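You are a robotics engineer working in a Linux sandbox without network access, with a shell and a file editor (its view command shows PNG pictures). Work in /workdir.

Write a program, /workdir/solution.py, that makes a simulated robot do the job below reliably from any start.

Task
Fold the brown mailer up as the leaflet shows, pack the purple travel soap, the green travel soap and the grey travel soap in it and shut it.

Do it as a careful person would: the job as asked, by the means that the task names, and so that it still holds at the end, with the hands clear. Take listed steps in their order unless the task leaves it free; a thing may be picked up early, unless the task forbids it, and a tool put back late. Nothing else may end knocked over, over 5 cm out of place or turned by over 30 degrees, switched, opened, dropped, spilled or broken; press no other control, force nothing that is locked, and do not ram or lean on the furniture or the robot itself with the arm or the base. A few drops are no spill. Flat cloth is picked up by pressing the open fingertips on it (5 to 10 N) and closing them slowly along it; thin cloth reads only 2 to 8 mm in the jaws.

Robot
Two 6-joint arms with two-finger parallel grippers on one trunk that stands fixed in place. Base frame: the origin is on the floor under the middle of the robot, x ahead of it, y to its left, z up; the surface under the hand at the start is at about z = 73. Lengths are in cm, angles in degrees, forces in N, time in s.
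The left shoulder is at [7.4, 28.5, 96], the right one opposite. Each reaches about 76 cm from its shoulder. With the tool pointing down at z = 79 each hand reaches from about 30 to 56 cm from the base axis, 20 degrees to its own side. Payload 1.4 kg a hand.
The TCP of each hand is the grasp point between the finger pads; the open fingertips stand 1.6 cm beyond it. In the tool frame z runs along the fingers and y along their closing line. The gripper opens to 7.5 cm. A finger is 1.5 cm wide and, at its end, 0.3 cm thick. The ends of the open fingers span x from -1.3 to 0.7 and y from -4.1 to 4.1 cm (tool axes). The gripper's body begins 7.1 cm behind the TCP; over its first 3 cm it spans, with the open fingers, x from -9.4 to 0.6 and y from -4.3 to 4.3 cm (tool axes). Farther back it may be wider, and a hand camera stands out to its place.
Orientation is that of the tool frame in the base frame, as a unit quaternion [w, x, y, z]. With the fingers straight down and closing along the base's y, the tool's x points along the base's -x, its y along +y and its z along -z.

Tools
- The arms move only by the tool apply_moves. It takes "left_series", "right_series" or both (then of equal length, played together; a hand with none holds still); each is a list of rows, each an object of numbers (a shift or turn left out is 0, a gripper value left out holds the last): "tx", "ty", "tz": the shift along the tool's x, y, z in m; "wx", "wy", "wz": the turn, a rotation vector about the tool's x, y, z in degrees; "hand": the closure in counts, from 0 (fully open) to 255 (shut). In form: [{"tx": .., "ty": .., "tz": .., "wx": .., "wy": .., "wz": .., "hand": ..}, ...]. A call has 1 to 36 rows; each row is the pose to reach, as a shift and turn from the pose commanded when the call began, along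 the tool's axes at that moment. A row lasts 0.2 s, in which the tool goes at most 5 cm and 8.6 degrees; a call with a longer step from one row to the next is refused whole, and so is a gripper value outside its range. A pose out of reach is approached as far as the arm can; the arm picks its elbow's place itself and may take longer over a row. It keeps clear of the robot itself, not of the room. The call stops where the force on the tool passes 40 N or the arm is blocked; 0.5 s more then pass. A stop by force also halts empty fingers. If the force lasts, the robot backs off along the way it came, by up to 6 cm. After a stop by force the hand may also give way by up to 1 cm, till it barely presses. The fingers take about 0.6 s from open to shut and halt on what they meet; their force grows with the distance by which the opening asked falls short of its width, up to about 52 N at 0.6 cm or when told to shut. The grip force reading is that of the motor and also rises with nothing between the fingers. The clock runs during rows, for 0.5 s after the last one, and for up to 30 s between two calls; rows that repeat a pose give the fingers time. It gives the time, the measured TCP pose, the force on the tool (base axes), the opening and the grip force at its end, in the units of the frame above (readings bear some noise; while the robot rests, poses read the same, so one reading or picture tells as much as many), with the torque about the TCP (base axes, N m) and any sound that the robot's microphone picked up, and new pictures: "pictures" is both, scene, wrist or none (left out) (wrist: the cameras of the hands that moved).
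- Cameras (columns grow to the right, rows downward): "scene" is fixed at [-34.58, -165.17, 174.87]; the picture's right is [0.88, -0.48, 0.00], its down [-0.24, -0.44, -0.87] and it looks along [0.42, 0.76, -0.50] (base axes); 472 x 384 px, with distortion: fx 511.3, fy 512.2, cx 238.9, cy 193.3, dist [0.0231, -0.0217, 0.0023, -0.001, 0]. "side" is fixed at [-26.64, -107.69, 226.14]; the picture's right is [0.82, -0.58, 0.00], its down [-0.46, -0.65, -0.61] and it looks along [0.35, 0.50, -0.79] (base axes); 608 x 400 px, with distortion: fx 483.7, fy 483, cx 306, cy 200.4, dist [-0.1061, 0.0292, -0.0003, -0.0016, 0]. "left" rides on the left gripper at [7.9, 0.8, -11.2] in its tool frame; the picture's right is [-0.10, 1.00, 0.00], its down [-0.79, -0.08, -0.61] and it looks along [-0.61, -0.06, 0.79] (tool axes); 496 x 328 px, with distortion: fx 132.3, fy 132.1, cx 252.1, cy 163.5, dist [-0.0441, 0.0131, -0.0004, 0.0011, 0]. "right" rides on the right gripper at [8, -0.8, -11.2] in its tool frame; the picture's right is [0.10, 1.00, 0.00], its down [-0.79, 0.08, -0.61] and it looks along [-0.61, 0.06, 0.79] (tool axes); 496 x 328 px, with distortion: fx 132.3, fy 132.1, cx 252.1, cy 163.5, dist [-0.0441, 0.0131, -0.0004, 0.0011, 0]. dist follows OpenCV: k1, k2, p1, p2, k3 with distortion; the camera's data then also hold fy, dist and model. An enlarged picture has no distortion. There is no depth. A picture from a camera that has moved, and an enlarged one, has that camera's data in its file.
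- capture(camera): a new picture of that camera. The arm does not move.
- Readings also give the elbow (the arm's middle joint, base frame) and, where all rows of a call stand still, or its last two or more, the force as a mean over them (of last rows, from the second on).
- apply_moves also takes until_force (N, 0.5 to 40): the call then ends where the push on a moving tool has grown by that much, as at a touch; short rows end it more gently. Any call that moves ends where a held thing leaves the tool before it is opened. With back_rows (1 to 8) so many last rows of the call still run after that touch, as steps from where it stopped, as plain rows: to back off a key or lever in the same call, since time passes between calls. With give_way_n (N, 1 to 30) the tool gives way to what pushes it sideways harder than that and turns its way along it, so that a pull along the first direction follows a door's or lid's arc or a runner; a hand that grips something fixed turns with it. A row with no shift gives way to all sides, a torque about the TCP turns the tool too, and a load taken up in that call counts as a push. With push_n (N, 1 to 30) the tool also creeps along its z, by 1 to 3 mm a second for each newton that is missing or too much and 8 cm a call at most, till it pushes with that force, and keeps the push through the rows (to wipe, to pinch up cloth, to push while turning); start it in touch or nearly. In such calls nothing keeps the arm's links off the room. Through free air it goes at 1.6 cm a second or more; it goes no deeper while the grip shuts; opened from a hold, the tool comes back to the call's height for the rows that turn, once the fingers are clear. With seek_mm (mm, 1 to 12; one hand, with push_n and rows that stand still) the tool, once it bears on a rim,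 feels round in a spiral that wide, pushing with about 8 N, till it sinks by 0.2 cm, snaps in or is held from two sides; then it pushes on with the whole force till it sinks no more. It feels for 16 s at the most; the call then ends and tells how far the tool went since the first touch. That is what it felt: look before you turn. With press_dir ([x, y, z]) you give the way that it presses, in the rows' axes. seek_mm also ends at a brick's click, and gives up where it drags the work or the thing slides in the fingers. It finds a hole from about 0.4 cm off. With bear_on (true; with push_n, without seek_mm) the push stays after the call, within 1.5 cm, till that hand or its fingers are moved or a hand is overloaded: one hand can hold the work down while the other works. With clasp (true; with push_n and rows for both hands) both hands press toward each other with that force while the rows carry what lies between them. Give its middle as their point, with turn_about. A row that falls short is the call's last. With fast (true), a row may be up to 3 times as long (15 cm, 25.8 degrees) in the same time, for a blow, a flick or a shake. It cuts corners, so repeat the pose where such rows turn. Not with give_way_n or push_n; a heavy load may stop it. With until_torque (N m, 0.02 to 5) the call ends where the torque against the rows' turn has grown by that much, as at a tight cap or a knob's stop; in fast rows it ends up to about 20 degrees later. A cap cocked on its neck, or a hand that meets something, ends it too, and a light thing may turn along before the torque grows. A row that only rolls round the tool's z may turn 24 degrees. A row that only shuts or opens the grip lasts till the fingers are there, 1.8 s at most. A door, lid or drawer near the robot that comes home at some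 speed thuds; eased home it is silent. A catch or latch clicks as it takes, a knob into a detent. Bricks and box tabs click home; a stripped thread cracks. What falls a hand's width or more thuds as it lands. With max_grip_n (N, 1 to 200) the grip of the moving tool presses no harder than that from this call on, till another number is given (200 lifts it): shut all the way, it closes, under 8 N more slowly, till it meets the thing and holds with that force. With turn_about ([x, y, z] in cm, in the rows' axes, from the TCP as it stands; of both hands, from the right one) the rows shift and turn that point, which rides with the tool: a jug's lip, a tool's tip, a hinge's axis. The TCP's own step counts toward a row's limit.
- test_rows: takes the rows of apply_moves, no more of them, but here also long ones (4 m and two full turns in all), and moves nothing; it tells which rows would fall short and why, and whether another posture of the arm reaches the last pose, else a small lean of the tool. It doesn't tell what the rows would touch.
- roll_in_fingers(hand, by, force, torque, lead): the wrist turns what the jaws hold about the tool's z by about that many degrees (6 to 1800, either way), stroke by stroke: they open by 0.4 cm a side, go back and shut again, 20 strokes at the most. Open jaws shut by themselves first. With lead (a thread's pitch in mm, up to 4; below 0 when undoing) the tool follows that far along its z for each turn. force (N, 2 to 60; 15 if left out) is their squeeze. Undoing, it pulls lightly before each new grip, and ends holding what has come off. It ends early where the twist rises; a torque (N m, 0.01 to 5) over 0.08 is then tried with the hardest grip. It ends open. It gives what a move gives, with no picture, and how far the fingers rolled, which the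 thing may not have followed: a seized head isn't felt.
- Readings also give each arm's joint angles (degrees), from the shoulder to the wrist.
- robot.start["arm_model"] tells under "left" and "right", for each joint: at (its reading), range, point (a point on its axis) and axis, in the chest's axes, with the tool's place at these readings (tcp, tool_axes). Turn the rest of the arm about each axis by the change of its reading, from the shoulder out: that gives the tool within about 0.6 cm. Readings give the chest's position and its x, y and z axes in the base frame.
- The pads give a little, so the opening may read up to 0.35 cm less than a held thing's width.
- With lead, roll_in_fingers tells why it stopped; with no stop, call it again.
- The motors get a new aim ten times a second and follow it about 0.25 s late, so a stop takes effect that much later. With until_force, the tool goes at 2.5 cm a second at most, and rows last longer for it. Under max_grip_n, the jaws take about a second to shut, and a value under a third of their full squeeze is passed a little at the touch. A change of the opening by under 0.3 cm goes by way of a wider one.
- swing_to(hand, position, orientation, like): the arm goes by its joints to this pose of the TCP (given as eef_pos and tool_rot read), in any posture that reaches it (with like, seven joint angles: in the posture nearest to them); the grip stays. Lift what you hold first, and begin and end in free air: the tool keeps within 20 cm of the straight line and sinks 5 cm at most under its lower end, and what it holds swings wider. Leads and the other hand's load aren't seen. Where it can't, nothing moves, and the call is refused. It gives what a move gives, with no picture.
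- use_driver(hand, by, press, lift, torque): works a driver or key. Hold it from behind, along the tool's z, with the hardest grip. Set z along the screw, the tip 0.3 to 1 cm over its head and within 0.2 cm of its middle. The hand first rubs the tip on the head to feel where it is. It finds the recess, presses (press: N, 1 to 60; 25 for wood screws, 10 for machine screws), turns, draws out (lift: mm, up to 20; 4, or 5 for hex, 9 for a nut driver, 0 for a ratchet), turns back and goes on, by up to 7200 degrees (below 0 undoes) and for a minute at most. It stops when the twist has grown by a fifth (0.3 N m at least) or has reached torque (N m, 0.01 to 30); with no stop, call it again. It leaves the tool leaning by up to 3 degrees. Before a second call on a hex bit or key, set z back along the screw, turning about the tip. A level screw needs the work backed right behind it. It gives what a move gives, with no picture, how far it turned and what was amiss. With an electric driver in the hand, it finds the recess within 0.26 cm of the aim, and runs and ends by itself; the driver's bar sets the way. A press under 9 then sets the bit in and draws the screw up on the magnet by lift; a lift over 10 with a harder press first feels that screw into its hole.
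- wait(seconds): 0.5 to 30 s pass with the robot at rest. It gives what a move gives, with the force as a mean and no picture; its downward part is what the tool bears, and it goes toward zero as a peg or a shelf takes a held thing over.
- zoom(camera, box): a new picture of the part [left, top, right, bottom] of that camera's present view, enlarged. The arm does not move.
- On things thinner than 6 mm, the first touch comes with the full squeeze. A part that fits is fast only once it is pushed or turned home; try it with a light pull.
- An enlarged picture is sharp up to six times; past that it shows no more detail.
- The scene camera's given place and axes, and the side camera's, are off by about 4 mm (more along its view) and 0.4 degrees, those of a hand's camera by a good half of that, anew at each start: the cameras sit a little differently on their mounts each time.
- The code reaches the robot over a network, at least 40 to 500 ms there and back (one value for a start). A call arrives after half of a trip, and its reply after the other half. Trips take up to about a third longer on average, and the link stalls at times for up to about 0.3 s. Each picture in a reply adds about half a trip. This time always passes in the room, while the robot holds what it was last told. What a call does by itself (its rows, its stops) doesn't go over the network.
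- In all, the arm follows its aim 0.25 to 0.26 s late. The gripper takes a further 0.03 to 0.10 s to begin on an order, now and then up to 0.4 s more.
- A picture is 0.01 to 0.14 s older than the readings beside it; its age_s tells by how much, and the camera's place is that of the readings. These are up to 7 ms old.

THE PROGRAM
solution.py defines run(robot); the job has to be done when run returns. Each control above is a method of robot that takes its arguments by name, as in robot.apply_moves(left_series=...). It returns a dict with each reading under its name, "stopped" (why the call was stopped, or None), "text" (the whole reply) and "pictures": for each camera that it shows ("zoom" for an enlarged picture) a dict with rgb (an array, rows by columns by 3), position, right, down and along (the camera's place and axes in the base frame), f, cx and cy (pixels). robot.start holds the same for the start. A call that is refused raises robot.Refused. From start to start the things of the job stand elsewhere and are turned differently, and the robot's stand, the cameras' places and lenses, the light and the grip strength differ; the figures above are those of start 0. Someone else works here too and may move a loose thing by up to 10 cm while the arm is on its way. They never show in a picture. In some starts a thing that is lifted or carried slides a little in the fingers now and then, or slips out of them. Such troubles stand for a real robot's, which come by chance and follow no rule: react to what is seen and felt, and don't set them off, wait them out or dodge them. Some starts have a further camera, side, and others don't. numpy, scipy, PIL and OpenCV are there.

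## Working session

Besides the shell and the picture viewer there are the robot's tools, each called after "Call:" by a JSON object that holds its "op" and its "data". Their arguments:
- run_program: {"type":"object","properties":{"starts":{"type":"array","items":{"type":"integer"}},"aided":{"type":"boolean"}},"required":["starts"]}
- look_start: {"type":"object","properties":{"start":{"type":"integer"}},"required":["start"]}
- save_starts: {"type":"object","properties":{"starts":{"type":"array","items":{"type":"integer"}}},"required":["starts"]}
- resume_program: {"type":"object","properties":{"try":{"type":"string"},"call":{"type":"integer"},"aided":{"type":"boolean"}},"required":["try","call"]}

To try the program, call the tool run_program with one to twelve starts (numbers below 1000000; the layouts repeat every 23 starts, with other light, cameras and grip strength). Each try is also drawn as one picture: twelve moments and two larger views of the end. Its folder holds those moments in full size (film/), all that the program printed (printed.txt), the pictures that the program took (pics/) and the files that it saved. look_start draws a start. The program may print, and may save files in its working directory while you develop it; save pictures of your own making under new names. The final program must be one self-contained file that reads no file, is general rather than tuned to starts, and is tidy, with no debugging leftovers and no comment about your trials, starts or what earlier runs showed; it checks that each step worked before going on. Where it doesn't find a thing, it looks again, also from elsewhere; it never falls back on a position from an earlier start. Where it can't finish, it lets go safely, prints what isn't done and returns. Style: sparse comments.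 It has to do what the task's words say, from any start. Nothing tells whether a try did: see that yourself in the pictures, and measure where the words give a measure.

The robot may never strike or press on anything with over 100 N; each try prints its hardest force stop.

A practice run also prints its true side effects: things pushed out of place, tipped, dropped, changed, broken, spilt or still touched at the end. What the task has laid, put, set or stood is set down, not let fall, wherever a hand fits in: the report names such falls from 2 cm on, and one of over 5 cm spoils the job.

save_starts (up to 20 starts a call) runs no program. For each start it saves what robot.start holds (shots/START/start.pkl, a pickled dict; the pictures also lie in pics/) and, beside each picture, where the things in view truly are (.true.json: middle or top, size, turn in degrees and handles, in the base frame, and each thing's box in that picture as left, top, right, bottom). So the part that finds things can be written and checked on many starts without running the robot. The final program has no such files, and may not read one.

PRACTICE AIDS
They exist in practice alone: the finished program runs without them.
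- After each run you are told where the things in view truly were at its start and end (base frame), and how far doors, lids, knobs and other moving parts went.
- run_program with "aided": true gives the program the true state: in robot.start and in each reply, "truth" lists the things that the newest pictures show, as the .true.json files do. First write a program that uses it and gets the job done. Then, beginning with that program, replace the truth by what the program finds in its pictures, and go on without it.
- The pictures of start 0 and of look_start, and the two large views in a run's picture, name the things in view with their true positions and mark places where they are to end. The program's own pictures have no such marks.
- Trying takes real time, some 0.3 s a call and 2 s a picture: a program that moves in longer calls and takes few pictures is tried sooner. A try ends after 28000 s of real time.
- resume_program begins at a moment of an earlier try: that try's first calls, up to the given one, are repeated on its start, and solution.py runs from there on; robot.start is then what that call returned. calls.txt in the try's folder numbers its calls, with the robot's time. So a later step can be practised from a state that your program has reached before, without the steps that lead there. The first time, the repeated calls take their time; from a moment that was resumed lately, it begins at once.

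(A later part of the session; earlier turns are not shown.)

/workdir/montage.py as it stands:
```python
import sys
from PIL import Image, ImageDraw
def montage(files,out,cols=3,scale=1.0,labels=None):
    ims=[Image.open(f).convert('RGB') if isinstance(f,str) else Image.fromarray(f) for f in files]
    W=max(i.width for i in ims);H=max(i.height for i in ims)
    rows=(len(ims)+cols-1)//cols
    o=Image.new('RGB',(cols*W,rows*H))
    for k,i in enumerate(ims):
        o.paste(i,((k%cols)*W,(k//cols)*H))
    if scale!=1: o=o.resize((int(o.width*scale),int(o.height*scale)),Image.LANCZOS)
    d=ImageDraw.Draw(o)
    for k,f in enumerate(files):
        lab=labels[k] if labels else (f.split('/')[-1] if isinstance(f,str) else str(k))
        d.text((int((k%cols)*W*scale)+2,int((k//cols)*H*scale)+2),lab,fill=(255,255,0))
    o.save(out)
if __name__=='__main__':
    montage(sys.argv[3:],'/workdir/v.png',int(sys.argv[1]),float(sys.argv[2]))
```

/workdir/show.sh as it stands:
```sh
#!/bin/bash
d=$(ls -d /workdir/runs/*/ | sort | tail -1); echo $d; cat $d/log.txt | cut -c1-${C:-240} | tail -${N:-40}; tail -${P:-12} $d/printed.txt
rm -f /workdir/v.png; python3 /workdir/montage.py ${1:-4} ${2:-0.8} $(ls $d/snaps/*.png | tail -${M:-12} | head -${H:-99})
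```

Call:
{"op": "resume_program", "data": {"try": "031_start14", "call": 66, "aided": true}}

```text
start 14: the program ran to its end; ended at 166 s after 61 calls; force stops 0; side effects: none; picture: runs/034_start14/film.png
truly, at the start (base frame, cm): brown mailer middle [46.9, -2.9, 73.1], turned -85.0 degrees; travel soap middle [42.4, 25.9, 73.9], turned 11.0 degrees; brown mailer inside top [47.3, -2.8, 73.3], turned -85.0 degrees; travel soap middle [54.5, 37.3, 73.9], turned 102.0 degrees; travel soap middle [49.8, -45.8, 73.9], turned -98.0 degrees; brown mailer left front ear middle [36.9, 8.7, 73.1], turned to -0.0 degrees (shut 90.0, open 0.0); brown mailer left wall top middle [45.2, 15.0, 73.1], turned to 0.0 degrees (shut 90.0, open 0.0); brown mailer left inner wall middle [44.9, 19.0, 73.1], turned to 0.0 degrees (shut 90.0, open 0.0); brown mailer left outer wall middle [45.6, 11.1, 73.1], turned to -0.0 degrees (shut 90.0, open 0.0); brown mailer front wall middle [37.9, -3.7, 73.1], turned to -0.0 degrees (shut 90.0, open 0.0); brown mailer right front ear middle [39.1, -16.0, 73.1], turned to -0.0 degrees (shut 90.0, open 0.0); brown mailer left back ear middle [54.6, 10.3, 73.1], turned to 0.0 degrees (shut 90.0, open 0.0); brown mailer right outer wall middle [48.1, -16.8, 73.1], turned to -0.0 degrees (shut 90.0, open 0.0); brown mailer right wall top middle [48.5, -20.8, 73.1], turned to 0.0 degrees (shut 90.0, open 0.0); brown mailer right inner wall middle [48.8, -24.7, 73.1], turned to 0.0 degrees (shut 90.0, open 0.0); brown mailer back wall middle [55.9, -2.0, 73.1], turned to -0.0 degrees (shut 90.0, open 0.0)
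truly, at the end (base frame, cm): brown mailer middle [42.3, -0.3, 73.2], turned -86.0 degrees; travel soap middle [42.0, 46.9, 73.9], turned 11.0 degrees; brown mailer inside top [42.7, -0.3, 73.3], turned -86.0 degrees; travel soap middle [54.5, 37.3, 73.9], turned 102.0 degrees; travel soap middle [49.8, -45.8, 73.9], turned -98.0 degrees; brown mailer right front ear middle [34.4, -13.2, 74.0], turned to 0.6 degrees (shut 90.0, open 0.0); brown mailer front wall middle [33.4, -0.9, 74.1], turned to 14.6 degrees (shut 90.0, open 0.0); brown mailer right outer wall middle [43.2, -14.2, 73.2], turned to 0.6 degrees (shut 90.0, open 0.0); brown mailer right wall top middle [43.5, -18.2, 73.2], turned to 0.1 degrees (shut 90.0, open 0.0); brown mailer right inner wall middle [43.8, -22.1, 73.3], turned to -0.1 degrees (shut 90.0, open 0.0); brown mailer left front ear middle [32.7, 11.5, 74.0], turned to 0.1 degrees (shut 90.0, open 0.0); brown mailer right back ear middle [52.0, -12.0, 73.2], turned to 0.9 degrees (shut 90.0, open 0.0); brown mailer back wall middle [51.3, 0.3, 73.2], turned to -0.2 degrees (shut 90.0, open 0.0); brown mailer left inner wall middle [40.8, 21.6, 73.2], turned to -0.1 degrees (shut 90.0, open 0.0); brown mailer left wall top middle [41.1, 17.7, 73.2], turned to 0.1 degrees (shut 90.0, open 0.0); brown mailer left outer wall middle [41.3, 13.7, 73.2], turned to 0.0 degrees (shut 90.0, open 0.0)
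truly, parts that move: brown mailer left front ear turns from 90 (shut) to 0 (open) degrees: -0 at the start, -0 to 0.1 on the way, 0.1 at the end; brown mailer left wall top turns from 90 (shut) to 0 (open) degrees: 0 at the start, 0 to 0.2 on the way, 0.1 at the end; brown mailer left inner wall turns from 90 (shut) to 0 (open) degrees: 0 at the start, -0.1 to 0 on the way, -0.1 at the end; brown mailer left outer wall turns from 90 (shut) to 0 (open) degrees: -0 at the start, -0 to 0.1 on the way, 0 at the end; brown mailer front wall turns from 90 (shut) to 0 (open) degrees: -0 at the start, -0.1 to 43.2 on the way, 14.6 at the end; brown mailer right front ear turns from 90 (shut) to 0 (open) degrees: -0 at the start, -0 to 0.6 on the way, 0.6 at the end; brown mailer left back ear turns from 90 (shut) to 0 (open) degrees: 0 at the start, 0 to 0.1 on the way, 0.1 at the end; brown mailer right outer wall turns from 90 (shut) to 0 (open) degrees: -0 at the start, -0 to 0.6 on the way, 0.6 at the end
```

```bash
cd /workdir; N=60 M=18 ./show.sh 6 0.6
```

```text
/workdir/runs/034_start14/
# 73 down {} tip [11.68 12.93 -0.1 ] F [  0.1   3.6 -12.8] w 7.44 0.0
# 75 shut {} tip [11.73 12.76 -0.09] F [  0.1   3.3 -12.6] w 7.01 5.7
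# 77 4 {'ear_bR': 1, 'back': 7} tip [11.59 12.55  0.85] F [  0.3   2.9 -10.3] w 6.98 4.6
# 79 12 {'ear_bR': 1} tip [11.7  11.71  1.59] F [ 0.3  2.5 -9.7] w 6.19 0.1
# 81 24 {'ear_bR': 1} tip [11.69  9.8   2.  ] F [ 0.4  2.  -9. ] w 4.27 0.1
# 83 40 {'ear_bR': 1} tip [11.74  6.32  0.52] F [ 0.8 -0.7 -6.1] w 0.0 0.9
# 93 down {'ear_bR': 1} tip [  7.37 -12.96  -0.33] F [ 1.6 -4.4 -9.2] w 7.49 0.0
# 95 shut {'ear_bR': 1} tip [  7.25 -12.84  -0.16] F [  1.4  -3.6 -10.4] w 6.24 3.7
# 97 4 {'ear_bR': 1} tip [  7.18 -11.64   0.65] F [ 1.3 -2.3 -8.8] w 5.16 0.1
# 99 12 {'ear_bR': 1} tip [ 7.31 -9.85  0.82] F [ 1.3 -2.2 -7.6] w 3.0 0.1
# 101 24 {'ear_bR': 1} tip [ 7.82 -8.69  0.57] F [ 0.5 -1.3 -7. ] w 0.58 0.1
# 103 40 {'ear_bR': 1} tip [ 7.91 -8.05  0.39] F [ 0.8  0.2 -4.7] w 0.0 10.5
# 113 down {'ear_bR': 1} tip [  7.36 -13.03  -0.27] F [  0.9  -4.8 -11.1] w 7.49 0.0
# 115 shut {'ear_bR': 1} tip [  7.36 -12.82  -0.27] F [  0.8  -4.8 -11.2] w 7.15 10.2
# 117 4 {'front': 7, 'ear_bR': 1} tip [  7.35 -12.75   0.64] F [ 1.2 -3.7 -8.1] w 7.15 9.4
# 119 12 {'front': 16, 'ear_bR': 1} tip [  7.31 -12.5    1.66] F [ 0.5 -3.1 -9. ] w 7.13 8.6
# 121 24 {'front': 27, 'ear_bR': 1} tip [  7.28 -11.86   3.06] F [ 0.2 -2.6 -9.5] w 7.08 6.7
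# 123 40 {'front': 43, 'ear_bR': 1} tip [  7.23 -10.67   4.72] F [ -0.4  -1.4 -10.6] w 6.82 9.3
```

View /workdir/v.png

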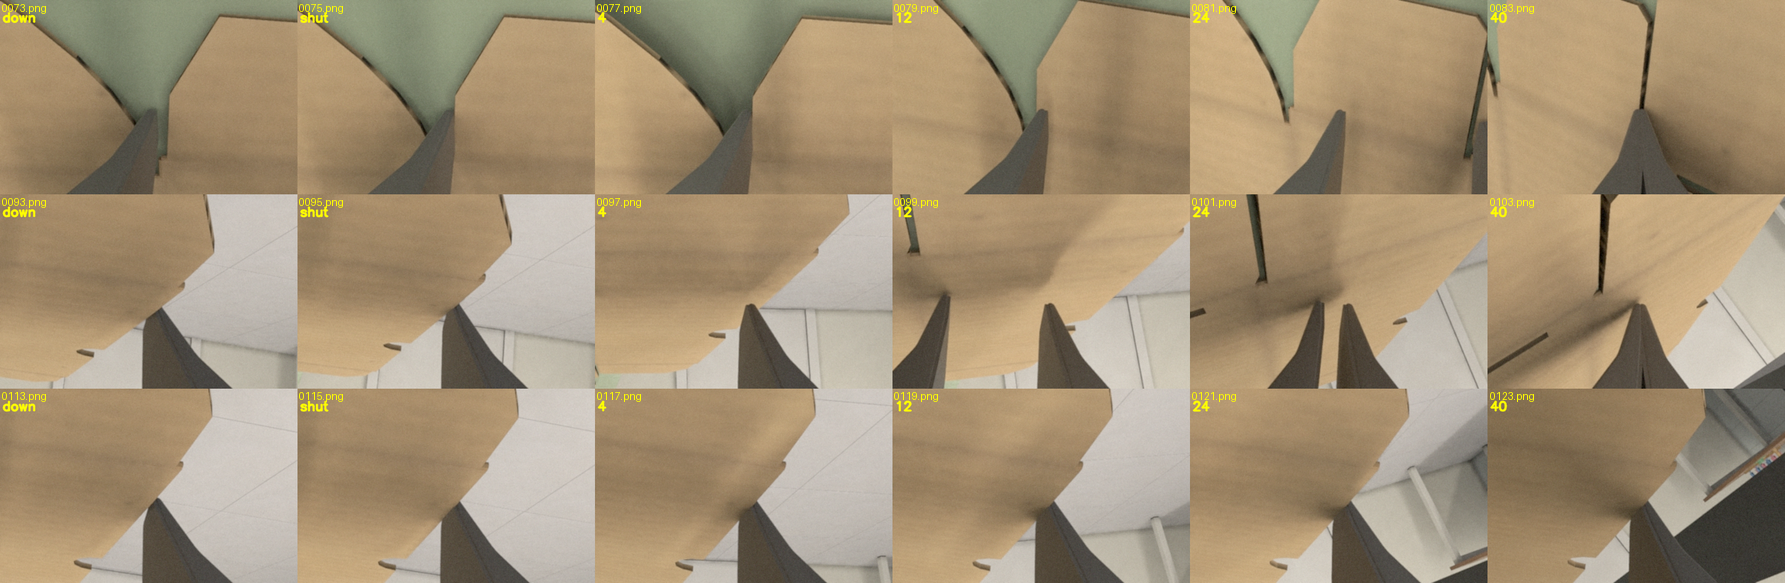

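```bash
cd /workdir; ls; ls src; wc -l src/*.py; cat src/a_core.py src/b_model.py src/c_shape.py
```

```text
006_start11.cal
006_start9.cal
cal.py
cal2.py
cal3.py
design.py
dry.py
fitk.py
g1.py
g2.py
g3.py
g4.py
lay.py
montage.py
pics
runs
shots
show.sh
solution.py
src
start0
t_ik.py
t_sight.py
tab.py
tab2.py
tools.py
v.png
v2.png
v3.png
__pycache__
a_core.py
b_model.py
c_shape.py
c_vis0.py
d_sight.py
e_motion.py
f_fold.py
x_dev.py
x_lab.py
  156 src/a_core.py
   54 src/b_model.py
   46 src/c_shape.py
   62 src/c_vis0.py
  218 src/d_sight.py
  203 src/e_motion.py
  176 src/f_fold.py
   49 src/x_dev.py
   60 src/x_lab.py
 1024 total
from functools import lru_cache
from types import SimpleNamespace
import numpy as np
import cv2
from scipy.spatial.transform import Rotation as Rot
from scipy.ndimage import gaussian_filter, map_coordinates
from scipy.optimize import least_squares
from scipy.spatial.distance import cdist

SIDES = ('left', 'right')
UP = np.array([0.0, 0.0, 1.0])
TABLE = 73.0
JOINT_STIFFNESS = np.array([80.0, 80, 80, 10, 10, 10])
JOINT_FRICTION = np.array([0.3, 0.55, 0.5, 0.06, 0.06, 0.06])


def unit(v):
    v = np.asarray(v, float)
    return v / np.linalg.norm(v)


def cross(a, b):
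    return np.array([a[1] * b[2] - a[2] * b[1], a[2] * b[0] - a[0] * b[2], a[0] * b[1] - a[1] * b[0]], float)


def rot(axis, deg):
    return cv2.Rodrigues(unit(axis) * np.radians(deg))[0]


def pose(p=(0, 0, 0), R=np.eye(3)):
    T = np.eye(4)
    T[:3, :3] = R
    T[:3, 3] = p
    return T


def inv(T):
    return pose(-T[:3, :3].T @ T[:3, 3], T[:3, :3].T)


def apply(T, pts):
    return np.asarray(pts, float) @ T[:3, :3].T + T[:3, 3]


def rotvec(R):
    return Rot.from_matrix(R).as_rotvec(degrees=True)


def turn(point, axis, deg):
    R = rot(axis, deg)
    return pose(np.asarray(point, float) - R @ np.asarray(point, float), R)


def blend(A, B, s):
    R = A[:3, :3] @ Rot.from_rotvec(s * rotvec(A[:3, :3].T @ B[:3, :3]), degrees=True).as_matrix()
    return pose(A[:3, 3] + s * (B[:3, 3] - A[:3, 3]), R)


def gap(A, B):
    return np.linalg.norm(A[:3, 3] - B[:3, 3]), np.linalg.norm(rotvec(A[:3, :3].T @ B[:3, :3]))


def axes(z, x):
    z = unit(z)
    x = unit(np.asarray(x, float) - z * np.dot(x, z))
    return np.column_stack([x, cross(z, x), z])


def read_pose(reply, side):
    w, x, y, z = reply[side + '_tool_rot']
    return pose(reply[side + '_eef_pos'], Rot.from_quat([x, y, z, w]).as_matrix())


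class Arm:
    """Closed-form kinematics of one arm, from the model that the robot reports."""

    def __init__(self, start, side):
        m = start['arm_model'][side]
        chest = pose(start['chest position'], np.array(start['chest axes']).T)
        pts = apply(chest, m['point'])
        ax = np.array(m['axis']) @ chest[:3, :3].T
        tool = chest @ pose(m['tcp'], np.array(m['tool_axes']).T)
        q = m['at']
        self.base = np.array([pts[0][0], pts[0][1], pts[1][2]])
        self.offset = np.linalg.norm((pts[1] - pts[0])[:2])
        self.upper = np.linalg.norm(pts[3] - pts[1])
        self.fore = np.linalg.norm(pts[4] - pts[3])
        wrist = pts[5] + unit(ax[5]) * np.dot(pts[6] - pts[5], unit(ax[5]))
        self.link = np.linalg.norm(wrist - pts[4])
        self.wrist = apply(inv(tool), wrist)
        f = pts[4] - pts[3]
        self.crank = q[1] + q[3] - np.degrees(np.arctan2(np.linalg.norm(f[:2]), f[2]))
        self.range = np.array([m['range'][i] for i in (0, 1, 3, 4, 5, 6)])
        self.usual = np.array([-30 * np.sign(self.base[1]), 35, 90, 35, 90, 0])

    def solve(self, T):
        """Joint angles, the margin to the nearest limit (degrees), and the joints' places."""
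        w = apply(T, self.wrist)
        d = w - self.base
        yaw = np.arctan2(d[1], d[0])
        out = np.array([np.cos(yaw), np.sin(yaw), 0.0])
        lat = np.array([-out[1], out[0], 0.0])
        z = T[:3, 2]
        side = np.degrees(np.arcsin(np.clip(z @ lat, -1, 1)))
        pitch = np.arctan2(z @ out, z[2]) % (2 * np.pi)
        along = out * np.sin(pitch) + UP * np.cos(pitch)
        k = cross(lat, along)
        roll = np.degrees(np.arctan2(-T[:3, 1] @ k, T[:3, 0] @ k))
        p4 = w - self.link * along
        shoulder = self.base + self.offset * out
        r, h = (p4 - shoulder) @ out, (p4 - shoulder)[2]
        span = np.hypot(r, h)
        c = (span ** 2 - self.upper ** 2 - self.fore ** 2) / (2 * self.upper * self.fore)
        bend = np.arccos(np.clip(c, -1, 1))
        a = np.arctan2(r, h) - np.arctan2(self.fore * np.sin(bend), self.upper + self.fore * np.cos(bend))
        q2, q3 = np.degrees(a), np.degrees(bend) + self.crank
        q = np.array([np.degrees(yaw), q2, q3, np.degrees(pitch) - q2 - q3, 90 - side, roll])
        margin = min(np.min(q - self.range[:, 0]), np.min(self.range[:, 1] - q),
                     (self.upper + self.fore - 0.5 - span) * 4)
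        elbow = shoulder + self.upper * (out * np.sin(a) + UP * np.cos(a))
        return q, margin, np.array([shoulder, elbow, p4, w])

    def screws(self, T):
        """A point on each joint's axis, and that axis, with the tool at T."""
        q, _, (shoulder, elbow, p4, w) = self.solve(T)
        a = np.radians(q[0])
        lat = np.array([-np.sin(a), np.cos(a), 0.0])
        return [(self.base, UP), (shoulder, lat), (elbow, lat), (p4, lat),
                (w, cross(lat, unit(w - p4))), (w, T[:3, 2])]

    def bent(self, T, degrees):
        """The tool's pose after the joints have turned on from T by these angles."""
        for (p, a), d in list(zip(self.screws(T), degrees))[::-1]:
            T = turn(p, a, d) @ T
        return T

    def levers(self, T, point):
        return np.array([cross(a, apply(T, point) - p) / 100 for p, a in self.screws(T)])

    def pressing(self, T, point, force):
        """The command under which the soft joints rest at T while that tool point exerts the force."""
        return self.bent(T, np.degrees(self.levers(T, point) @ force / JOINT_STIFFNESS))

    def exerted(self, command, T, point):
        """The force that the tool point exerts, from how far the joints stand off their command."""
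        torque = np.radians(self.solve(command)[0] - self.solve(T)[0]) * JOINT_STIFFNESS
        return np.linalg.lstsq(self.levers(T, point) / JOINT_FRICTION[:, None], torque / JOINT_FRICTION, rcond=None)[0]

    def error_terms(self, T):
        """How offset, sag and gear error of each joint enter its true angle."""
        q, _, (shoulder, elbow, p4, w) = self.solve(T)
        masses = [(1.2, (shoulder + elbow) / 2), (1.0, (elbow + p4) / 2), (0.45, (p4 + w) / 2), (0.4, w),
                  (0.75, apply(T, [-4, 0, -9.5]))]
        load = [sum(m * 0.098 * cross(UP, c - p) @ a for m, c in masses[max(i - 1, 0):])
                for i, (p, a) in enumerate(self.screws(T))]
        return np.hstack([np.eye(6), np.diag(load / np.array([1, 5, 5, 1, 1, 1])), np.diag(np.radians(q - self.usual))])
from a_core import *

# The blank in its own frame: x to the right, y towards the lid, z up from the table.
CARD = 0.3
HALF_OUTLINES = {
    'base': (None, None, [(10.33, -5.4), (10.33, 5.4)]),
    'front': ('base', (0, -5.4), [(10.0, -12.68), (10.0, -5.4)]),
    'back': ('base', (0, 5.4), [(10.0, 5.4), (10.0, 12.68)]),
    'lid': ('back', (0, 12.68), [(9.22, 12.68), (9.22, 23.18)]),
    'tuck': ('lid', (0, 23.18), [(8.72, 23.18), (8.72, 27.7), (8.55, 28.55), (8.05, 29.3), (7.3, 29.8), (6.4, 29.98)]),
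}
SIDE_OUTLINES = {
    'outer': ('base', 10.33, [(10.33, -5.55), (17.63, -5.55), (17.63, 5.55), (10.33, 5.55)]),
    'top': ('outer', 17.63, [(17.63, -5.2), (18.33, -5.2), (18.33, 5.2), (17.63, 5.2)]),
    'inner': ('top', 18.33, [(18.33, -5.18), (25.45, -4.9), (25.45, 4.9), (18.33, 5.18)]),
    'ear_f': ('front', 10.0, [(10.0, -12.52), (12.5, -12.35), (14.95, -10.95), (14.95, -6.1), (14.55, -5.72), (10.0, -5.72)]),
    'ear_b': ('back', 10.0, [(10.0, 5.72), (14.55, 5.72), (14.95, 6.1), (14.95, 10.95), (12.5, 12.35), (10.0, 12.52)]),
    'wing': ('lid', 9.22, [(9.22, 13.0), (10.3, 13.2), (11.4, 13.7), (12.8, 14.7), (14.2, 16.0), (15.55, 17.5),
                           (15.55, 20.35), (9.22, 22.6)]),
}
SIGN = {'R': 1, 'L': -1}


def build_panels():
    panels = {}
    for name, (parent, pivot, half) in HALF_OUTLINES.items():
        outline = half + [(-x, y) for x, y in half[::-1]]
        panels[name] = (parent, pivot and np.array([*pivot, CARD / 2]), pivot and unit([0, pivot[1], 0]), np.array(outline))
    for s, k in SIGN.items():
        for name, (parent, x, outline) in SIDE_OUTLINES.items():
            parent = parent + s if parent in SIDE_OUTLINES else parent
            outline = np.array(outline)[::k] * [k, 1]
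            panels[name + s] = (parent, np.array([k * x, 0, CARD / 2]), np.array([k, 0.0, 0]), outline)
    return panels


PANELS = build_panels()
HINGES = [n for n in PANELS if n != 'base']
FLAT = {n: 0.0 for n in HINGES}


def panel_frames(angles):
    """For each panel, the transform from its place in the flat blank to its place when folded."""
    frames = {'base': np.eye(4)}
    for name in HINGES:
        parent, pivot, out, _ = PANELS[name]
        frames[name] = frames[parent] @ turn(pivot, np.cross(out, UP), angles[name])
    return frames


def inside(poly, xy, margin=0.0):
    e = np.roll(poly, -1, 0) - poly
    n = np.column_stack([e[:, 1], -e[:, 0]]) / np.linalg.norm(e, axis=1)[:, None]
    return np.max(xy @ n.T - np.sum(poly * n, 1), axis=-1) < margin
from b_model import *


@lru_cache(maxsize=None)
def hand_spheres(width):
    """Spheres (x, y, z, radius) that fill the gripper, in the tool frame."""
    out = []
    for z in (1.4, 0.8, 0.1, -0.7, -1.6, -2.6, -3.8, -5.2, -6.6):
        r = np.interp(-z, [-1.6, 1.3, 5.3], [0.16, 0.38, 1.15])
        heel = np.interp(-z, [-1.6, 2.7, 4.2], [-0.45, -4.6, -9.2])
        for x in np.linspace(0.75 - r, heel + r, 2 + int((0.7 - heel - 2 * r) / (0.4 + r))):
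            out += [(x, k * (width / 2 + r), z, r) for k in (1, -1)]
    out += [(x, y, -8.6, 1.4) for x in np.linspace(-8, -0.5, 5) for y in np.linspace(-2.9, 2.9, 4)]
    out += [(-4.4, 0, z, 3.0) for z in (-11, -13.5, -16, -18.5)] + [(-8, 0, -11.5, 1.6)]
    out += [(x, 0, -12, 0.9) for x in (-0.5, 1.2, 2.9, 4.6, 6.2)] + [(8.3, 0, -11.7, 2.2)]
    return np.array(out)


def arm_spheres(arm, T, width):
    """Spheres that fill the hand and its arm, in the base frame, and the margin to the joint limits."""
    _, margin, (shoulder, elbow, p4, w) = arm.solve(T)
    hand = hand_spheres(round(float(width), 1))
    lat = np.cross(UP, unit((w - arm.base) * [1, 1, 0]))
    motor = np.cross(lat, unit(w - p4))
    links = [(*(w - d * motor), 3.2) for d in (4, 7)] + [(*p4, 3.8), (*(p4 + w) / 2, 3.5)]
    links += [(*(p4 + s * (elbow - p4)), 3.6) for s in np.linspace(0.15, 1, 6)]
    links += [(*(elbow + s * (shoulder - elbow)), 4.0) for s in (0.2, 0.4, 0.6)]
    return np.vstack([np.column_stack([apply(T, hand[:, :3]), hand[:, 3]]), links]), margin


def block_distance(spheres, low, high):
    d = np.maximum(low - spheres[:, :3], spheres[:, :3] - high)
    return np.linalg.norm(np.maximum(d, 0), axis=1) + np.minimum(d.max(1), 0) - spheres[:, 3]


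def mutual_distance(a, b):
    return np.min(cdist(a[:, :3], b[:, :3]) - a[:, 3:] - b[:, 3])


def panel_distance(spheres, frame, outline):
    p = apply(inv(frame), spheres[:, :3])
    e = np.roll(outline, -1, 0) - outline
    d = p[:, None, :2] - outline
    t = np.clip(np.sum(d * e, 2) / np.sum(e * e, 1), 0, 1)
    side = np.linalg.norm(d - t[..., None] * e, axis=2).min(1) * ~inside(outline, p[:, :2])
    return np.hypot(side, p[:, 2] - CARD / 2) - CARD / 2 - spheres[:, 3]
```

```bash
cd /workdir; cat src/d_sight.py src/e_motion.py
```

```text
from c_shape import *


def build_edges(step=0.6):
    points, outward, owner = [], [], []
    for i, (_, _, _, outline) in enumerate(PANELS.values()):
        for a, b in zip(outline, np.roll(outline, -1, 0)):
            count = max(1, int(np.linalg.norm(b - a) / step))
            for s in (np.arange(count) + 0.5) / count:
                points.append([*(a + s * (b - a)), CARD / 2])
                outward.append(unit([(b - a)[1], (a - b)[0], 0]))
                owner.append(i)
    return np.array(points), np.array(outward), np.array(owner)


def build_lineage():
    carried = np.zeros((len(PANELS), len(HINGES)))
    for i, name in enumerate(PANELS):
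        while name != 'base':
            carried[i, HINGES.index(name)] = 1
            name = PANELS[name][0]
    return carried


EDGE_POINTS, EDGE_OUTWARD, EDGE_OWNER = build_edges()
LINEAGE = build_lineage()


def small_pose(x):
    return pose(x[3:6], cv2.Rodrigues(np.radians(x[:3]))[0])


def twist(point, axis):
    return np.radians(np.r_[axis, cross(point, axis)])


def frame_twists(T):
    """The twists of a degree about, and a centimetre along, each axis of the frame."""
    return np.column_stack([twist(T[:3, 3], a) for a in T[:3, :3].T] + [np.r_[0, 0, 0, a] for a in T[:3, :3].T])


def first_hit(eye, points, frames):
    """For the ray through each point: how far on it meets card (1 = at the point), and on which panel."""
    depth, which = np.full(len(points), np.inf), np.full(len(points), -1)
    for i, (frame, (_, _, _, outline)) in enumerate(zip(frames, PANELS.values())):
        back = inv(frame)
        o = apply(back, eye)
        d = apply(back, points) - o
        t = (CARD / 2 - o[2]) / np.where(abs(d[:, 2]) < 1e-9, 1e-9, d[:, 2])
        hit = (t > 0) & (t < depth) & inside(outline, o[:2] + t[:, None] * d[:, :2], 0.12)
        depth[hit], which[hit] = t[hit], i
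    return depth, which


class View:
    """One picture, with the camera's pose as far as it is known."""

    def __init__(self, name, picture, reading=None):
        self.name, self.picture, self.reading = name, picture, reading
        u, _, v = np.linalg.svd(np.column_stack([picture[k] for k in ('right', 'down', 'along')]))
        self.pose = self.given = pose(picture['position'], u @ v)
        self.rgb = gaussian_filter(picture['rgb'].astype(np.float32), (0.7, 0.7, 0))
        self.light = self.rgb.sum(2) + 15
        self.red = (self.rgb[..., 0] - self.rgb[..., 1]) / self.light
        self.size = np.array(self.light.shape[::-1])

    def project(self, points):
        c = self.picture
        d = apply(inv(self.pose), points)
        z = np.maximum(d[..., 2], 0.3 * np.linalg.norm(d, axis=-1))
        x, y = d[..., 0] / z, d[..., 1] / z
        k1, k2, p1, p2, k3 = c.get('dist', np.zeros(5))
        r = x * x + y * y
        g = 1 + k1 * r + k2 * r * r + k3 * r ** 3
        return np.stack([c['cx'] + c['f'] * (x * g + 2 * p1 * x * y + p2 * (r + 2 * x * x)),
                         c['cy'] + c.get('fy', c['f']) * (y * g + p1 * (r + 2 * y * y) + 2 * p2 * x * y)], -1)

    def shows(self, points, border=3):
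        uv = self.project(points)
        d = apply(inv(self.pose), points)
        return np.all((uv > border) & (uv < self.size - 1 - border), -1) & (d[..., 2] > 0.3 * np.linalg.norm(d, axis=-1))

    def sample(self, image, uv):
        return map_coordinates(image, [uv[..., 1], uv[..., 0]], order=1, mode='nearest')

    def hidden(self, points, spheres):
        eye = self.pose[:3, 3]
        c = spheres[:, :3] - eye
        keep = np.linalg.norm(c, axis=1) > spheres[:, 3] + 3.5
        c, r = c[keep], spheres[keep, 3] + 0.25
        span = np.linalg.norm(points - eye, axis=1)
        along = (points - eye) / span[:, None] @ c.T
        return np.any((np.sum(c * c, 1) - along ** 2 < r * r) & (along > 0) & (along < span[:, None]), 1)

    def edges(self, frames, spheres):
        """The mailer's edges that this view should show."""
        eye = self.pose[:3, 3]
        F = frames[EDGE_OWNER]
        X = np.einsum('nij,nj->ni', F[:, :3, :3], EDGE_POINTS) + F[:, :3, 3]
        out = np.einsum('nij,nj->ni', F[:, :3, :3], EDGE_OUTWARD)
        face = F[:, :3, 2]
        span = np.linalg.norm(X - eye, axis=1)
        across = np.cross(np.cross(face, out), X - eye)
        across /= np.linalg.norm(across, axis=1)[:, None]
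        across *= np.where(np.sum(across * out, 1) < 0, -1, 1)[:, None]
        depth, _ = first_hit(eye, X - 0.05 * out, frames)
        keep = self.shows(X) & ((1 - depth) * span < 0.45)
        keep[keep] = ~self.hidden(X[keep], spheres)
        X, face, across, owner, out = X[keep], face[keep], across[keep], EDGE_OWNER[keep], out[keep]
        X = X + face * (CARD / 2 * np.clip(np.sum(face * across, 1) * 4, -1, 1))[:, None]
        free = np.all([first_hit(eye, X + d * across, frames)[1] < 0 for d in (0.3, 0.7)], 0)
        uv = self.project(X)
        tangent = self.project(X + 0.05 * np.cross(face, out)) - uv
        normal = tangent[:, ::-1] * [1, -1] / np.linalg.norm(tangent, axis=1)[:, None].clip(1e-9)
        scale = np.sum((self.project(X + 0.05 * across) - uv) * normal, 1) / 0.05
        return dict(X=X, across=across, owner=owner, free=free, uv=uv, step=normal * scale[:, None], pixel=1 / abs(scale))

    def match(self, e, reach):
        """How far across each edge the picture shows it (cm), and how clearly."""
        reach = np.maximum(reach, 2.5 * e['pixel'])
        pitch = np.maximum(reach / 24, 0.6 * e['pixel'])
        s = np.arange(-30, 31) * pitch[:, None]
        red = self.sample(self.red, e['uv'][:, None] + s[..., None] * e['step'][:, None])
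        score = (red[:, 4:-8] - red[:, 8:-4]) * (red[:, :-12] > 0.045) * (red[:, 12:] < red[:, :-12] - 0.06)
        score *= e['free'][:, None]
        s = s[:, 6:-6]
        best = np.argmax(np.minimum(score, 0.08) * (1.2 - (s / reach[:, None]) ** 2).clip(0), 1)[:, None]
        near = score * (abs(np.arange(s.shape[1]) - best) <= 4)
        peak = near.max(1)
        weight = (near - 0.5 * peak[:, None]).clip(0) + 1e-12
        return np.sum(weight * s, 1) / weight.sum(1), (peak > 0.02) * 1.0


class Sight:
    """Keeps the mailer's pose, its fold angles and the errors of arms and cameras, and fits them to pictures."""

    def __init__(self, arms):
        self.arms = arms
        arm = [2.5, 2.5, 2, 2.5, 2.5, 3] + [0.6] * 6 + [0.5] * 6 + [0.25] * 6
        self.slots = {'left': slice(0, 24), 'right': slice(24, 48), 'scene': slice(48, 54), 'side': slice(54, 60)}
        self.errors = np.zeros(60)
        self.cover = np.diag(np.square(arm * 2 + [0.4, 0.4, 0.4, 0.4, 0.4, 0.8] * 2))
        self.local = {side: np.zeros(6) for side in SIDES}
        self.box = np.eye(4)
        self.angles = dict(FLAT)

    def true(self, side, reading):
        arm = self.arms[side]
        return arm.bent(reading, arm.error_terms(reading) @ self.errors[self.slots[side]][:18] + self.local[side])

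    def aim(self, side, T):
        reading = T
        for _ in range(3):
            reading = reading @ inv(self.true(side, reading)) @ T
        return reading

    def frames(self, box=None, angles=None):
        return (self.box if box is None else box) @ np.array(list(panel_frames(angles or self.angles).values()))

    def place(self, view, errors=None, jitter=np.zeros(6)):
        """Sets the view's pose; gives its twists for the lasting errors and for the passing ones."""
        x = (self.errors if errors is None else errors)[self.slots[view.name]]
        if view.reading is None:
            view.pose = view.given @ small_pose(x + 0.1 * jitter)
            return frame_twists(view.pose), 0.1 * frame_twists(view.pose)
        arm = self.arms[view.name]
        terms = arm.error_terms(view.reading)
        view.pose = arm.bent(view.reading, terms @ x[:18] + jitter) @ inv(view.reading) @ view.given @ small_pose(x[18:])
        joints = np.column_stack([twist(*s) for s in arm.screws(view.reading)])
        return np.hstack([joints @ terms, frame_twists(view.pose)]), joints

    def fit(self, views, spheres, slide, doubts, box=None, angles=None):
        """Fits the edges in the views. slide: doubt of the box's place (cm); doubts: of the folds (degrees)."""
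        box0, angles0 = (self.box if box is None else box), (angles or self.angles)
        size = 79 + 6 * len(views)
        prior = np.diag(1 / np.r_[np.ones(60), slide * 4, slide, slide, [doubts.get(h, 1.0) for h in HINGES],
                                  [0.3] * 6 * len(views)] ** 2)
        prior[:60, :60] = np.linalg.inv(self.cover)
        u, cover, spread = np.zeros(size), np.linalg.inv(prior), np.linalg.inv(prior)
        for shrink in (1, 0.7, 0.5, 0.3, 0.2, 0.1, 0.05, 0, 0):
            box = box0 @ small_pose(np.r_[0, 0, u[60:63], 0])
            angles = {h: angles0[h] + d for h, d in zip(HINGES, u[63:79])}
            frames = self.frames(box, angles)
            hinges = np.column_stack([twist(apply(F, p), F[:3, :3] @ cross(o, UP))
                                      for F, (_, p, o, _) in zip(frames[1:], list(PANELS.values())[1:])])
            parts = []
            for i, view in enumerate(views):
                lasting, passing = self.place(view, self.errors + u[:60], u[79 + 6 * i:85 + 6 * i])
                e = view.edges(frames, spheres)
                w = np.hstack([np.cross(e['X'], e['across']), e['across']])
                J = np.zeros((len(w), size))
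                J[:, self.slots[view.name]] = -w @ lasting
                J[:, 79 + 6 * i:85 + 6 * i] = -w @ passing
                J[:, 60:63] = w @ frame_twists(box)[:, 2:5]
                J[:, 63:79] = w @ hinges * LINEAGE[e['owner']]
                reach = 0.3 + 2.2 * np.sqrt(np.sum(J @ (shrink ** 2 * spread + cover * (shrink < 1)) * J, 1)).clip(0, 2)
                offset, clear = view.match(e, reach)
                parts.append((J, offset, clear, reach, 0.1 + e['pixel'], e['owner'], e['free']))
                view.found = e, offset, clear
            J, offset, clear, reach, noise, owner, free = map(np.concatenate, zip(*parts))
            step = np.zeros(size)
            for soft in (0.6, 0.35, 0.25):
                weight = clear / noise ** 2 / (1 + ((offset - J @ step) / (soft * reach)) ** 2) ** 2
                cover = np.linalg.inv(prior + J.T * weight @ J)
                step = cover @ (J.T @ (weight * offset) - prior @ u)
            u += step
        good = (clear > 0) & (abs(offset - J @ step) < 0.06 + noise * 0.6)
        return SimpleNamespace(
            box=box0 @ small_pose(np.r_[0, 0, u[60:63], 0]), angles={h: angles0[h] + d for h, d in zip(HINGES, u[63:79])},
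            doubts=dict(zip(HINGES, np.sqrt(np.diag(cover))[63:79])), errors=self.errors + u[:60], cover=cover[:60, :60],
            local={v.name: u[79 + 6 * i:85 + 6 * i] for i, v in enumerate(views) if v.name in SIDES},
            good=int(good.sum()), share=good[free].mean() if free.any() else 0.0, strain=float(u @ prior @ u),
            support={n: (int(good[owner == i].sum()), int(np.sum(free & (owner == i)))) for i, n in enumerate(PANELS)})

    def accept(self, fit):
        self.box, self.angles, self.errors = fit.box, fit.angles, fit.errors
        self.cover = fit.cover + 1e-4 * np.eye(60)
        self.local.update(fit.local)
from d_sight import *

SHELF = np.array([-10, -40, 80.5]), np.array([15.5, 40, 86.5])
TIP = np.array([0.15, 0.0, 1.5])
OPEN = 7.5


class Trouble(Exception):
    pass


def other(side):
    return SIDES[side == 'left']


def tip_at(point, R, tip=TIP):
    return pose(np.asarray(point, float) - R @ tip, R)


class Rig:
    """Moves the arms, in true coordinates, and looks."""

    def __init__(self, robot):
        self.robot = robot
        self.arms = {s: Arm(robot.start, s) for s in SIDES}
        self.sight = Sight(self.arms)
        self.fixed = {n: View(n, p) for n, p in robot.start['pictures'].items() if n not in SIDES}
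        self.lenses = {s: View(s, robot.start['pictures'][s], read_pose(robot.start, s)) for s in SIDES}
        self.command = {s: read_pose(robot.start, s) for s in SIDES}
        self.opening = {s: OPEN for s in SIDES}
        self.grip_limit = {s: 200 for s in SIDES}
        self.reply = robot.start
        self.blocks = {}
        self.random = np.random.default_rng(0)

    def reading(self, side):
        return read_pose(self.reply, side)

    def width(self, side):
        return self.reply[side + '_gripper_width']

    def where(self, side):
        return self.sight.true(side, self.reading(side))

    def spheres(self, side):
        return arm_spheres(self.arms[side], self.where(side), self.width(side))[0]

    def aim(self, side, T, force=None, tip=TIP):
        T = self.sight.aim(side, T)
        return T if force is None else self.arms[side].pressing(T, tip, force)

    def play(self, plans, **options):
        """plans: for each hand, rows of (command, opening). Tells whether all of them ran as asked."""
        for first in range(0, max(map(len, plans.values())), 36):
            series = {}
            for side, rows in plans.items():
                series[side + '_series'] = []
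                for T, opening in rows[first:first + 36]:
                    D = inv(self.command[side]) @ T
                    values = np.r_[D[:3, 3] / 100, rotvec(D[:3, :3]), np.clip(255 * (1 - opening / OPEN), 0, 255)]
                    series[side + '_series'].append(dict(zip(('tx', 'ty', 'tz', 'wx', 'wy', 'wz', 'hand'), values.tolist())))
                self.command[side], self.opening[side] = T, opening
            self.reply = self.robot.apply_moves(**series, **options)
            if self.reply['stopped'] or 'out of reach' in self.reply['text'] or 'now the measured' in self.reply['text']:
                self.command.update({side: self.reading(side) for side in plans})
                return False
        return True

    def rows(self, side, commands, openings, speed):
        rows, last, was = [], self.command[side], self.opening[side]
        for T, opening in zip(commands, openings):
            far, angle = gap(last, T)
            count = 1 + int(max(far / speed, angle / min(8, 5 * speed)))
            rows += [(blend(last, T, s), was + s * (opening - was)) for s in np.arange(1, count + 1) / count]
            last, was = T, opening
        return rows

    def move(self, side, commands, opening=None, speed=1.5, grip=None, **options):
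        openings = np.broadcast_to(self.opening[side] if opening is None else opening, len(commands))
        if grip is not None and grip != self.grip_limit[side]:
            options['max_grip_n'] = self.grip_limit[side] = grip
        return self.play({side: self.rows(side, commands, openings, speed)}, **options)

    def jaws(self, side, opening, grip=200):
        return self.move(side, [self.command[side]], opening, grip=grip)

    def settle(self, side, T, within=0.12):
        """Goes straight to T and takes out what friction leaves."""
        goal = self.aim(side, T)
        self.move(side, [goal])
        for _ in range(3):
            miss = goal[:3, 3] - self.reading(side)[:3, 3]
            if np.linalg.norm(miss) < within or np.linalg.norm(miss) > 1.0:
                break
            self.move(side, [pose(miss) @ self.command[side]])

    def wait(self, seconds):
        self.reply = self.robot.wait(seconds=seconds)

    def room_check(self, side, width):
        """A function that gives the clearances (cm) of this arm, at a pose, to everything known."""
        panels = [(F, p[3], apply(F, [*p[3].mean(0), 0])) for F, p in zip(self.sight.frames(), PANELS.values())
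                  if apply(F, np.pad(p[3], ((0, 0), (0, 1))))[:, 2].max() > TABLE + 0.4]
        neighbour = self.spheres(other(side))

        def clearances(T):
            S, margin = arm_spheres(self.arms[side], T, width)
            card = 9.0
            for F, outline, middle in panels:
                close = S[np.linalg.norm(S[:, :3] - middle, axis=1) - S[:, 3] < 14]
                card = min(card, panel_distance(close, F, outline).min(initial=9))
            things = [block_distance(np.column_stack([apply(inv(F), S[:, :3]), S[:, 3]]), -half, half).min()
                      for F, half in self.blocks.values()]
            return np.array([margin / 2, np.min(S[:, 2] - S[:, 3]) - TABLE - CARD, block_distance(S[:-3], *SHELF).min(),
                             mutual_distance(S, neighbour), card, min(things, default=9)])
        return clearances

    def route(self, side, goal, width):
        """A clear way by the joints from where the hand is to the goal, as poses."""
        arm, start = self.arms[side], self.where(side)
        clearances = self.room_check(side, width)
        ends = [(T, clearances(T)) for T in (start, goal)]
        q0, q1 = arm.solve(start)[0], arm.solve(goal)[0]
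        if ends[1][1][0] < 0:
            raise Trouble('the %s hand cannot reach its place' % side)

        def at(q):
            return arm.bent(start, q - q0)

        def free(T):
            need = np.min([c - 0.25 + 0.2 * max(0, np.dot(gap(T, E), [1, 0.2]) - 1) for E, c in ends] + [np.full(6, 1.8)], 0)
            return np.all(clearances(T) > need)

        def steps(a, b):
            count = 1 + int(np.max(abs(b - a) * [1.0, 0.9, 0.7, 0.45, 0.35, 0.25]) / 1.6)
            return [a + s * (b - a) for s in np.arange(1, count + 1) / count]

        def joined(a, b):
            qs = steps(a, b)
            return all(free(at(q)) for q in qs[2::4] + qs[0::4] + qs[1::2])

        def exits(T, q):
            found = [q]
            for shift in (6 * UP, -6 * T[:3, 2], 12 * UP, 10 * UP - 6 * T[:3, 2], 20 * UP):
                r, margin, _ = arm.solve(pose(shift) @ T)
                if margin > 2 and joined(q, r):
                    found.append(r)
            return found

        def ways():
            yield [q0, q1]
            outs, ins = exits(start, q0), exits(goal, q1)
            for a, b in sorted(((a, b) for a in outs for b in ins), key=lambda p: np.abs(np.r_[p[0] - q0, p[1] - q1]).sum()):
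                yield [q0, a, b, q1]
            for i in range(150):
                a, b = outs[self.random.integers(len(outs))], ins[self.random.integers(len(ins))]
                via = np.clip((a + b) / 2 + self.random.normal(0, 10 + i / 5, 6), arm.range[:, 0] + 5, arm.range[:, 1] - 5)
                if np.allclose(arm.solve(at(via))[0], via, atol=0.5) and free(at(via)):
                    yield [q0, a, via, b, q1]

        for way in ways():
            legs = list(zip(way, way[1:]))
            if all(joined(a, b) for a, b in (legs[1:-1] or legs)):
                return [at(q) for a, b in legs if np.any(a != b) for q in steps(a, b)[::-2][::-1]] or [goal]
        raise Trouble('no clear way for the %s hand' % side)

    def travel(self, side, goal, opening=None):
        opening = self.opening[side] if opening is None else opening
        if opening < self.opening[side]:
            self.jaws(side, opening)
        way = self.route(side, goal, self.width(side))
        if not self.move(side, [self.aim(side, T) for T in way], speed=4.5):
            raise Trouble('the %s arm was stopped on its way' % side)
        if opening > self.opening[side]:
            self.jaws(side, opening)

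    def picture(self, name, points):
        """An enlarged picture of the part of that camera's view that holds the points."""
        if name in SIDES:
            lens = self.lenses[name]
            lens.pose = self.where(name) @ inv(lens.reading) @ lens.given
            low, high = np.array([70, 0]), np.array([lens.size[0] - 70, 0.68 * lens.size[1]])
        else:
            lens = self.fixed[name]
            low, high = np.zeros(2), lens.size
        uv = lens.project(points[lens.shows(points)])
        if len(uv) < 3:
            return None
        a, b = np.clip(uv.min(0) - 8, low, high), np.clip(uv.max(0) + 8, low, high)
        half = np.max(np.maximum((b - a) / lens.size, 1 / 6)) * lens.size / 2
        middle = np.clip((a + b) / 2, half, lens.size - half)
        reply = self.robot.zoom(camera=name, box=np.r_[middle - half, middle + half].round().astype(int).tolist())
        return View(name, reply['pictures']['zoom'], self.reading(name) if name in SIDES else None)

    def views(self, names):
        F = self.sight.frames()[EDGE_OWNER[::4]]
        points = np.einsum('nij,nj->ni', F[:, :3, :3], EDGE_POINTS[::4]) + F[:, :3, 3]
        return [v for v in (self.picture(n, points) for n in names) if v]

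    def look(self, names, slide=0.5, doubts={}):
        fit = self.sight.fit(self.views(names), np.vstack([self.spheres(s) for s in SIDES]), slide, doubts)
        self.sight.accept(fit)
        return fit
```

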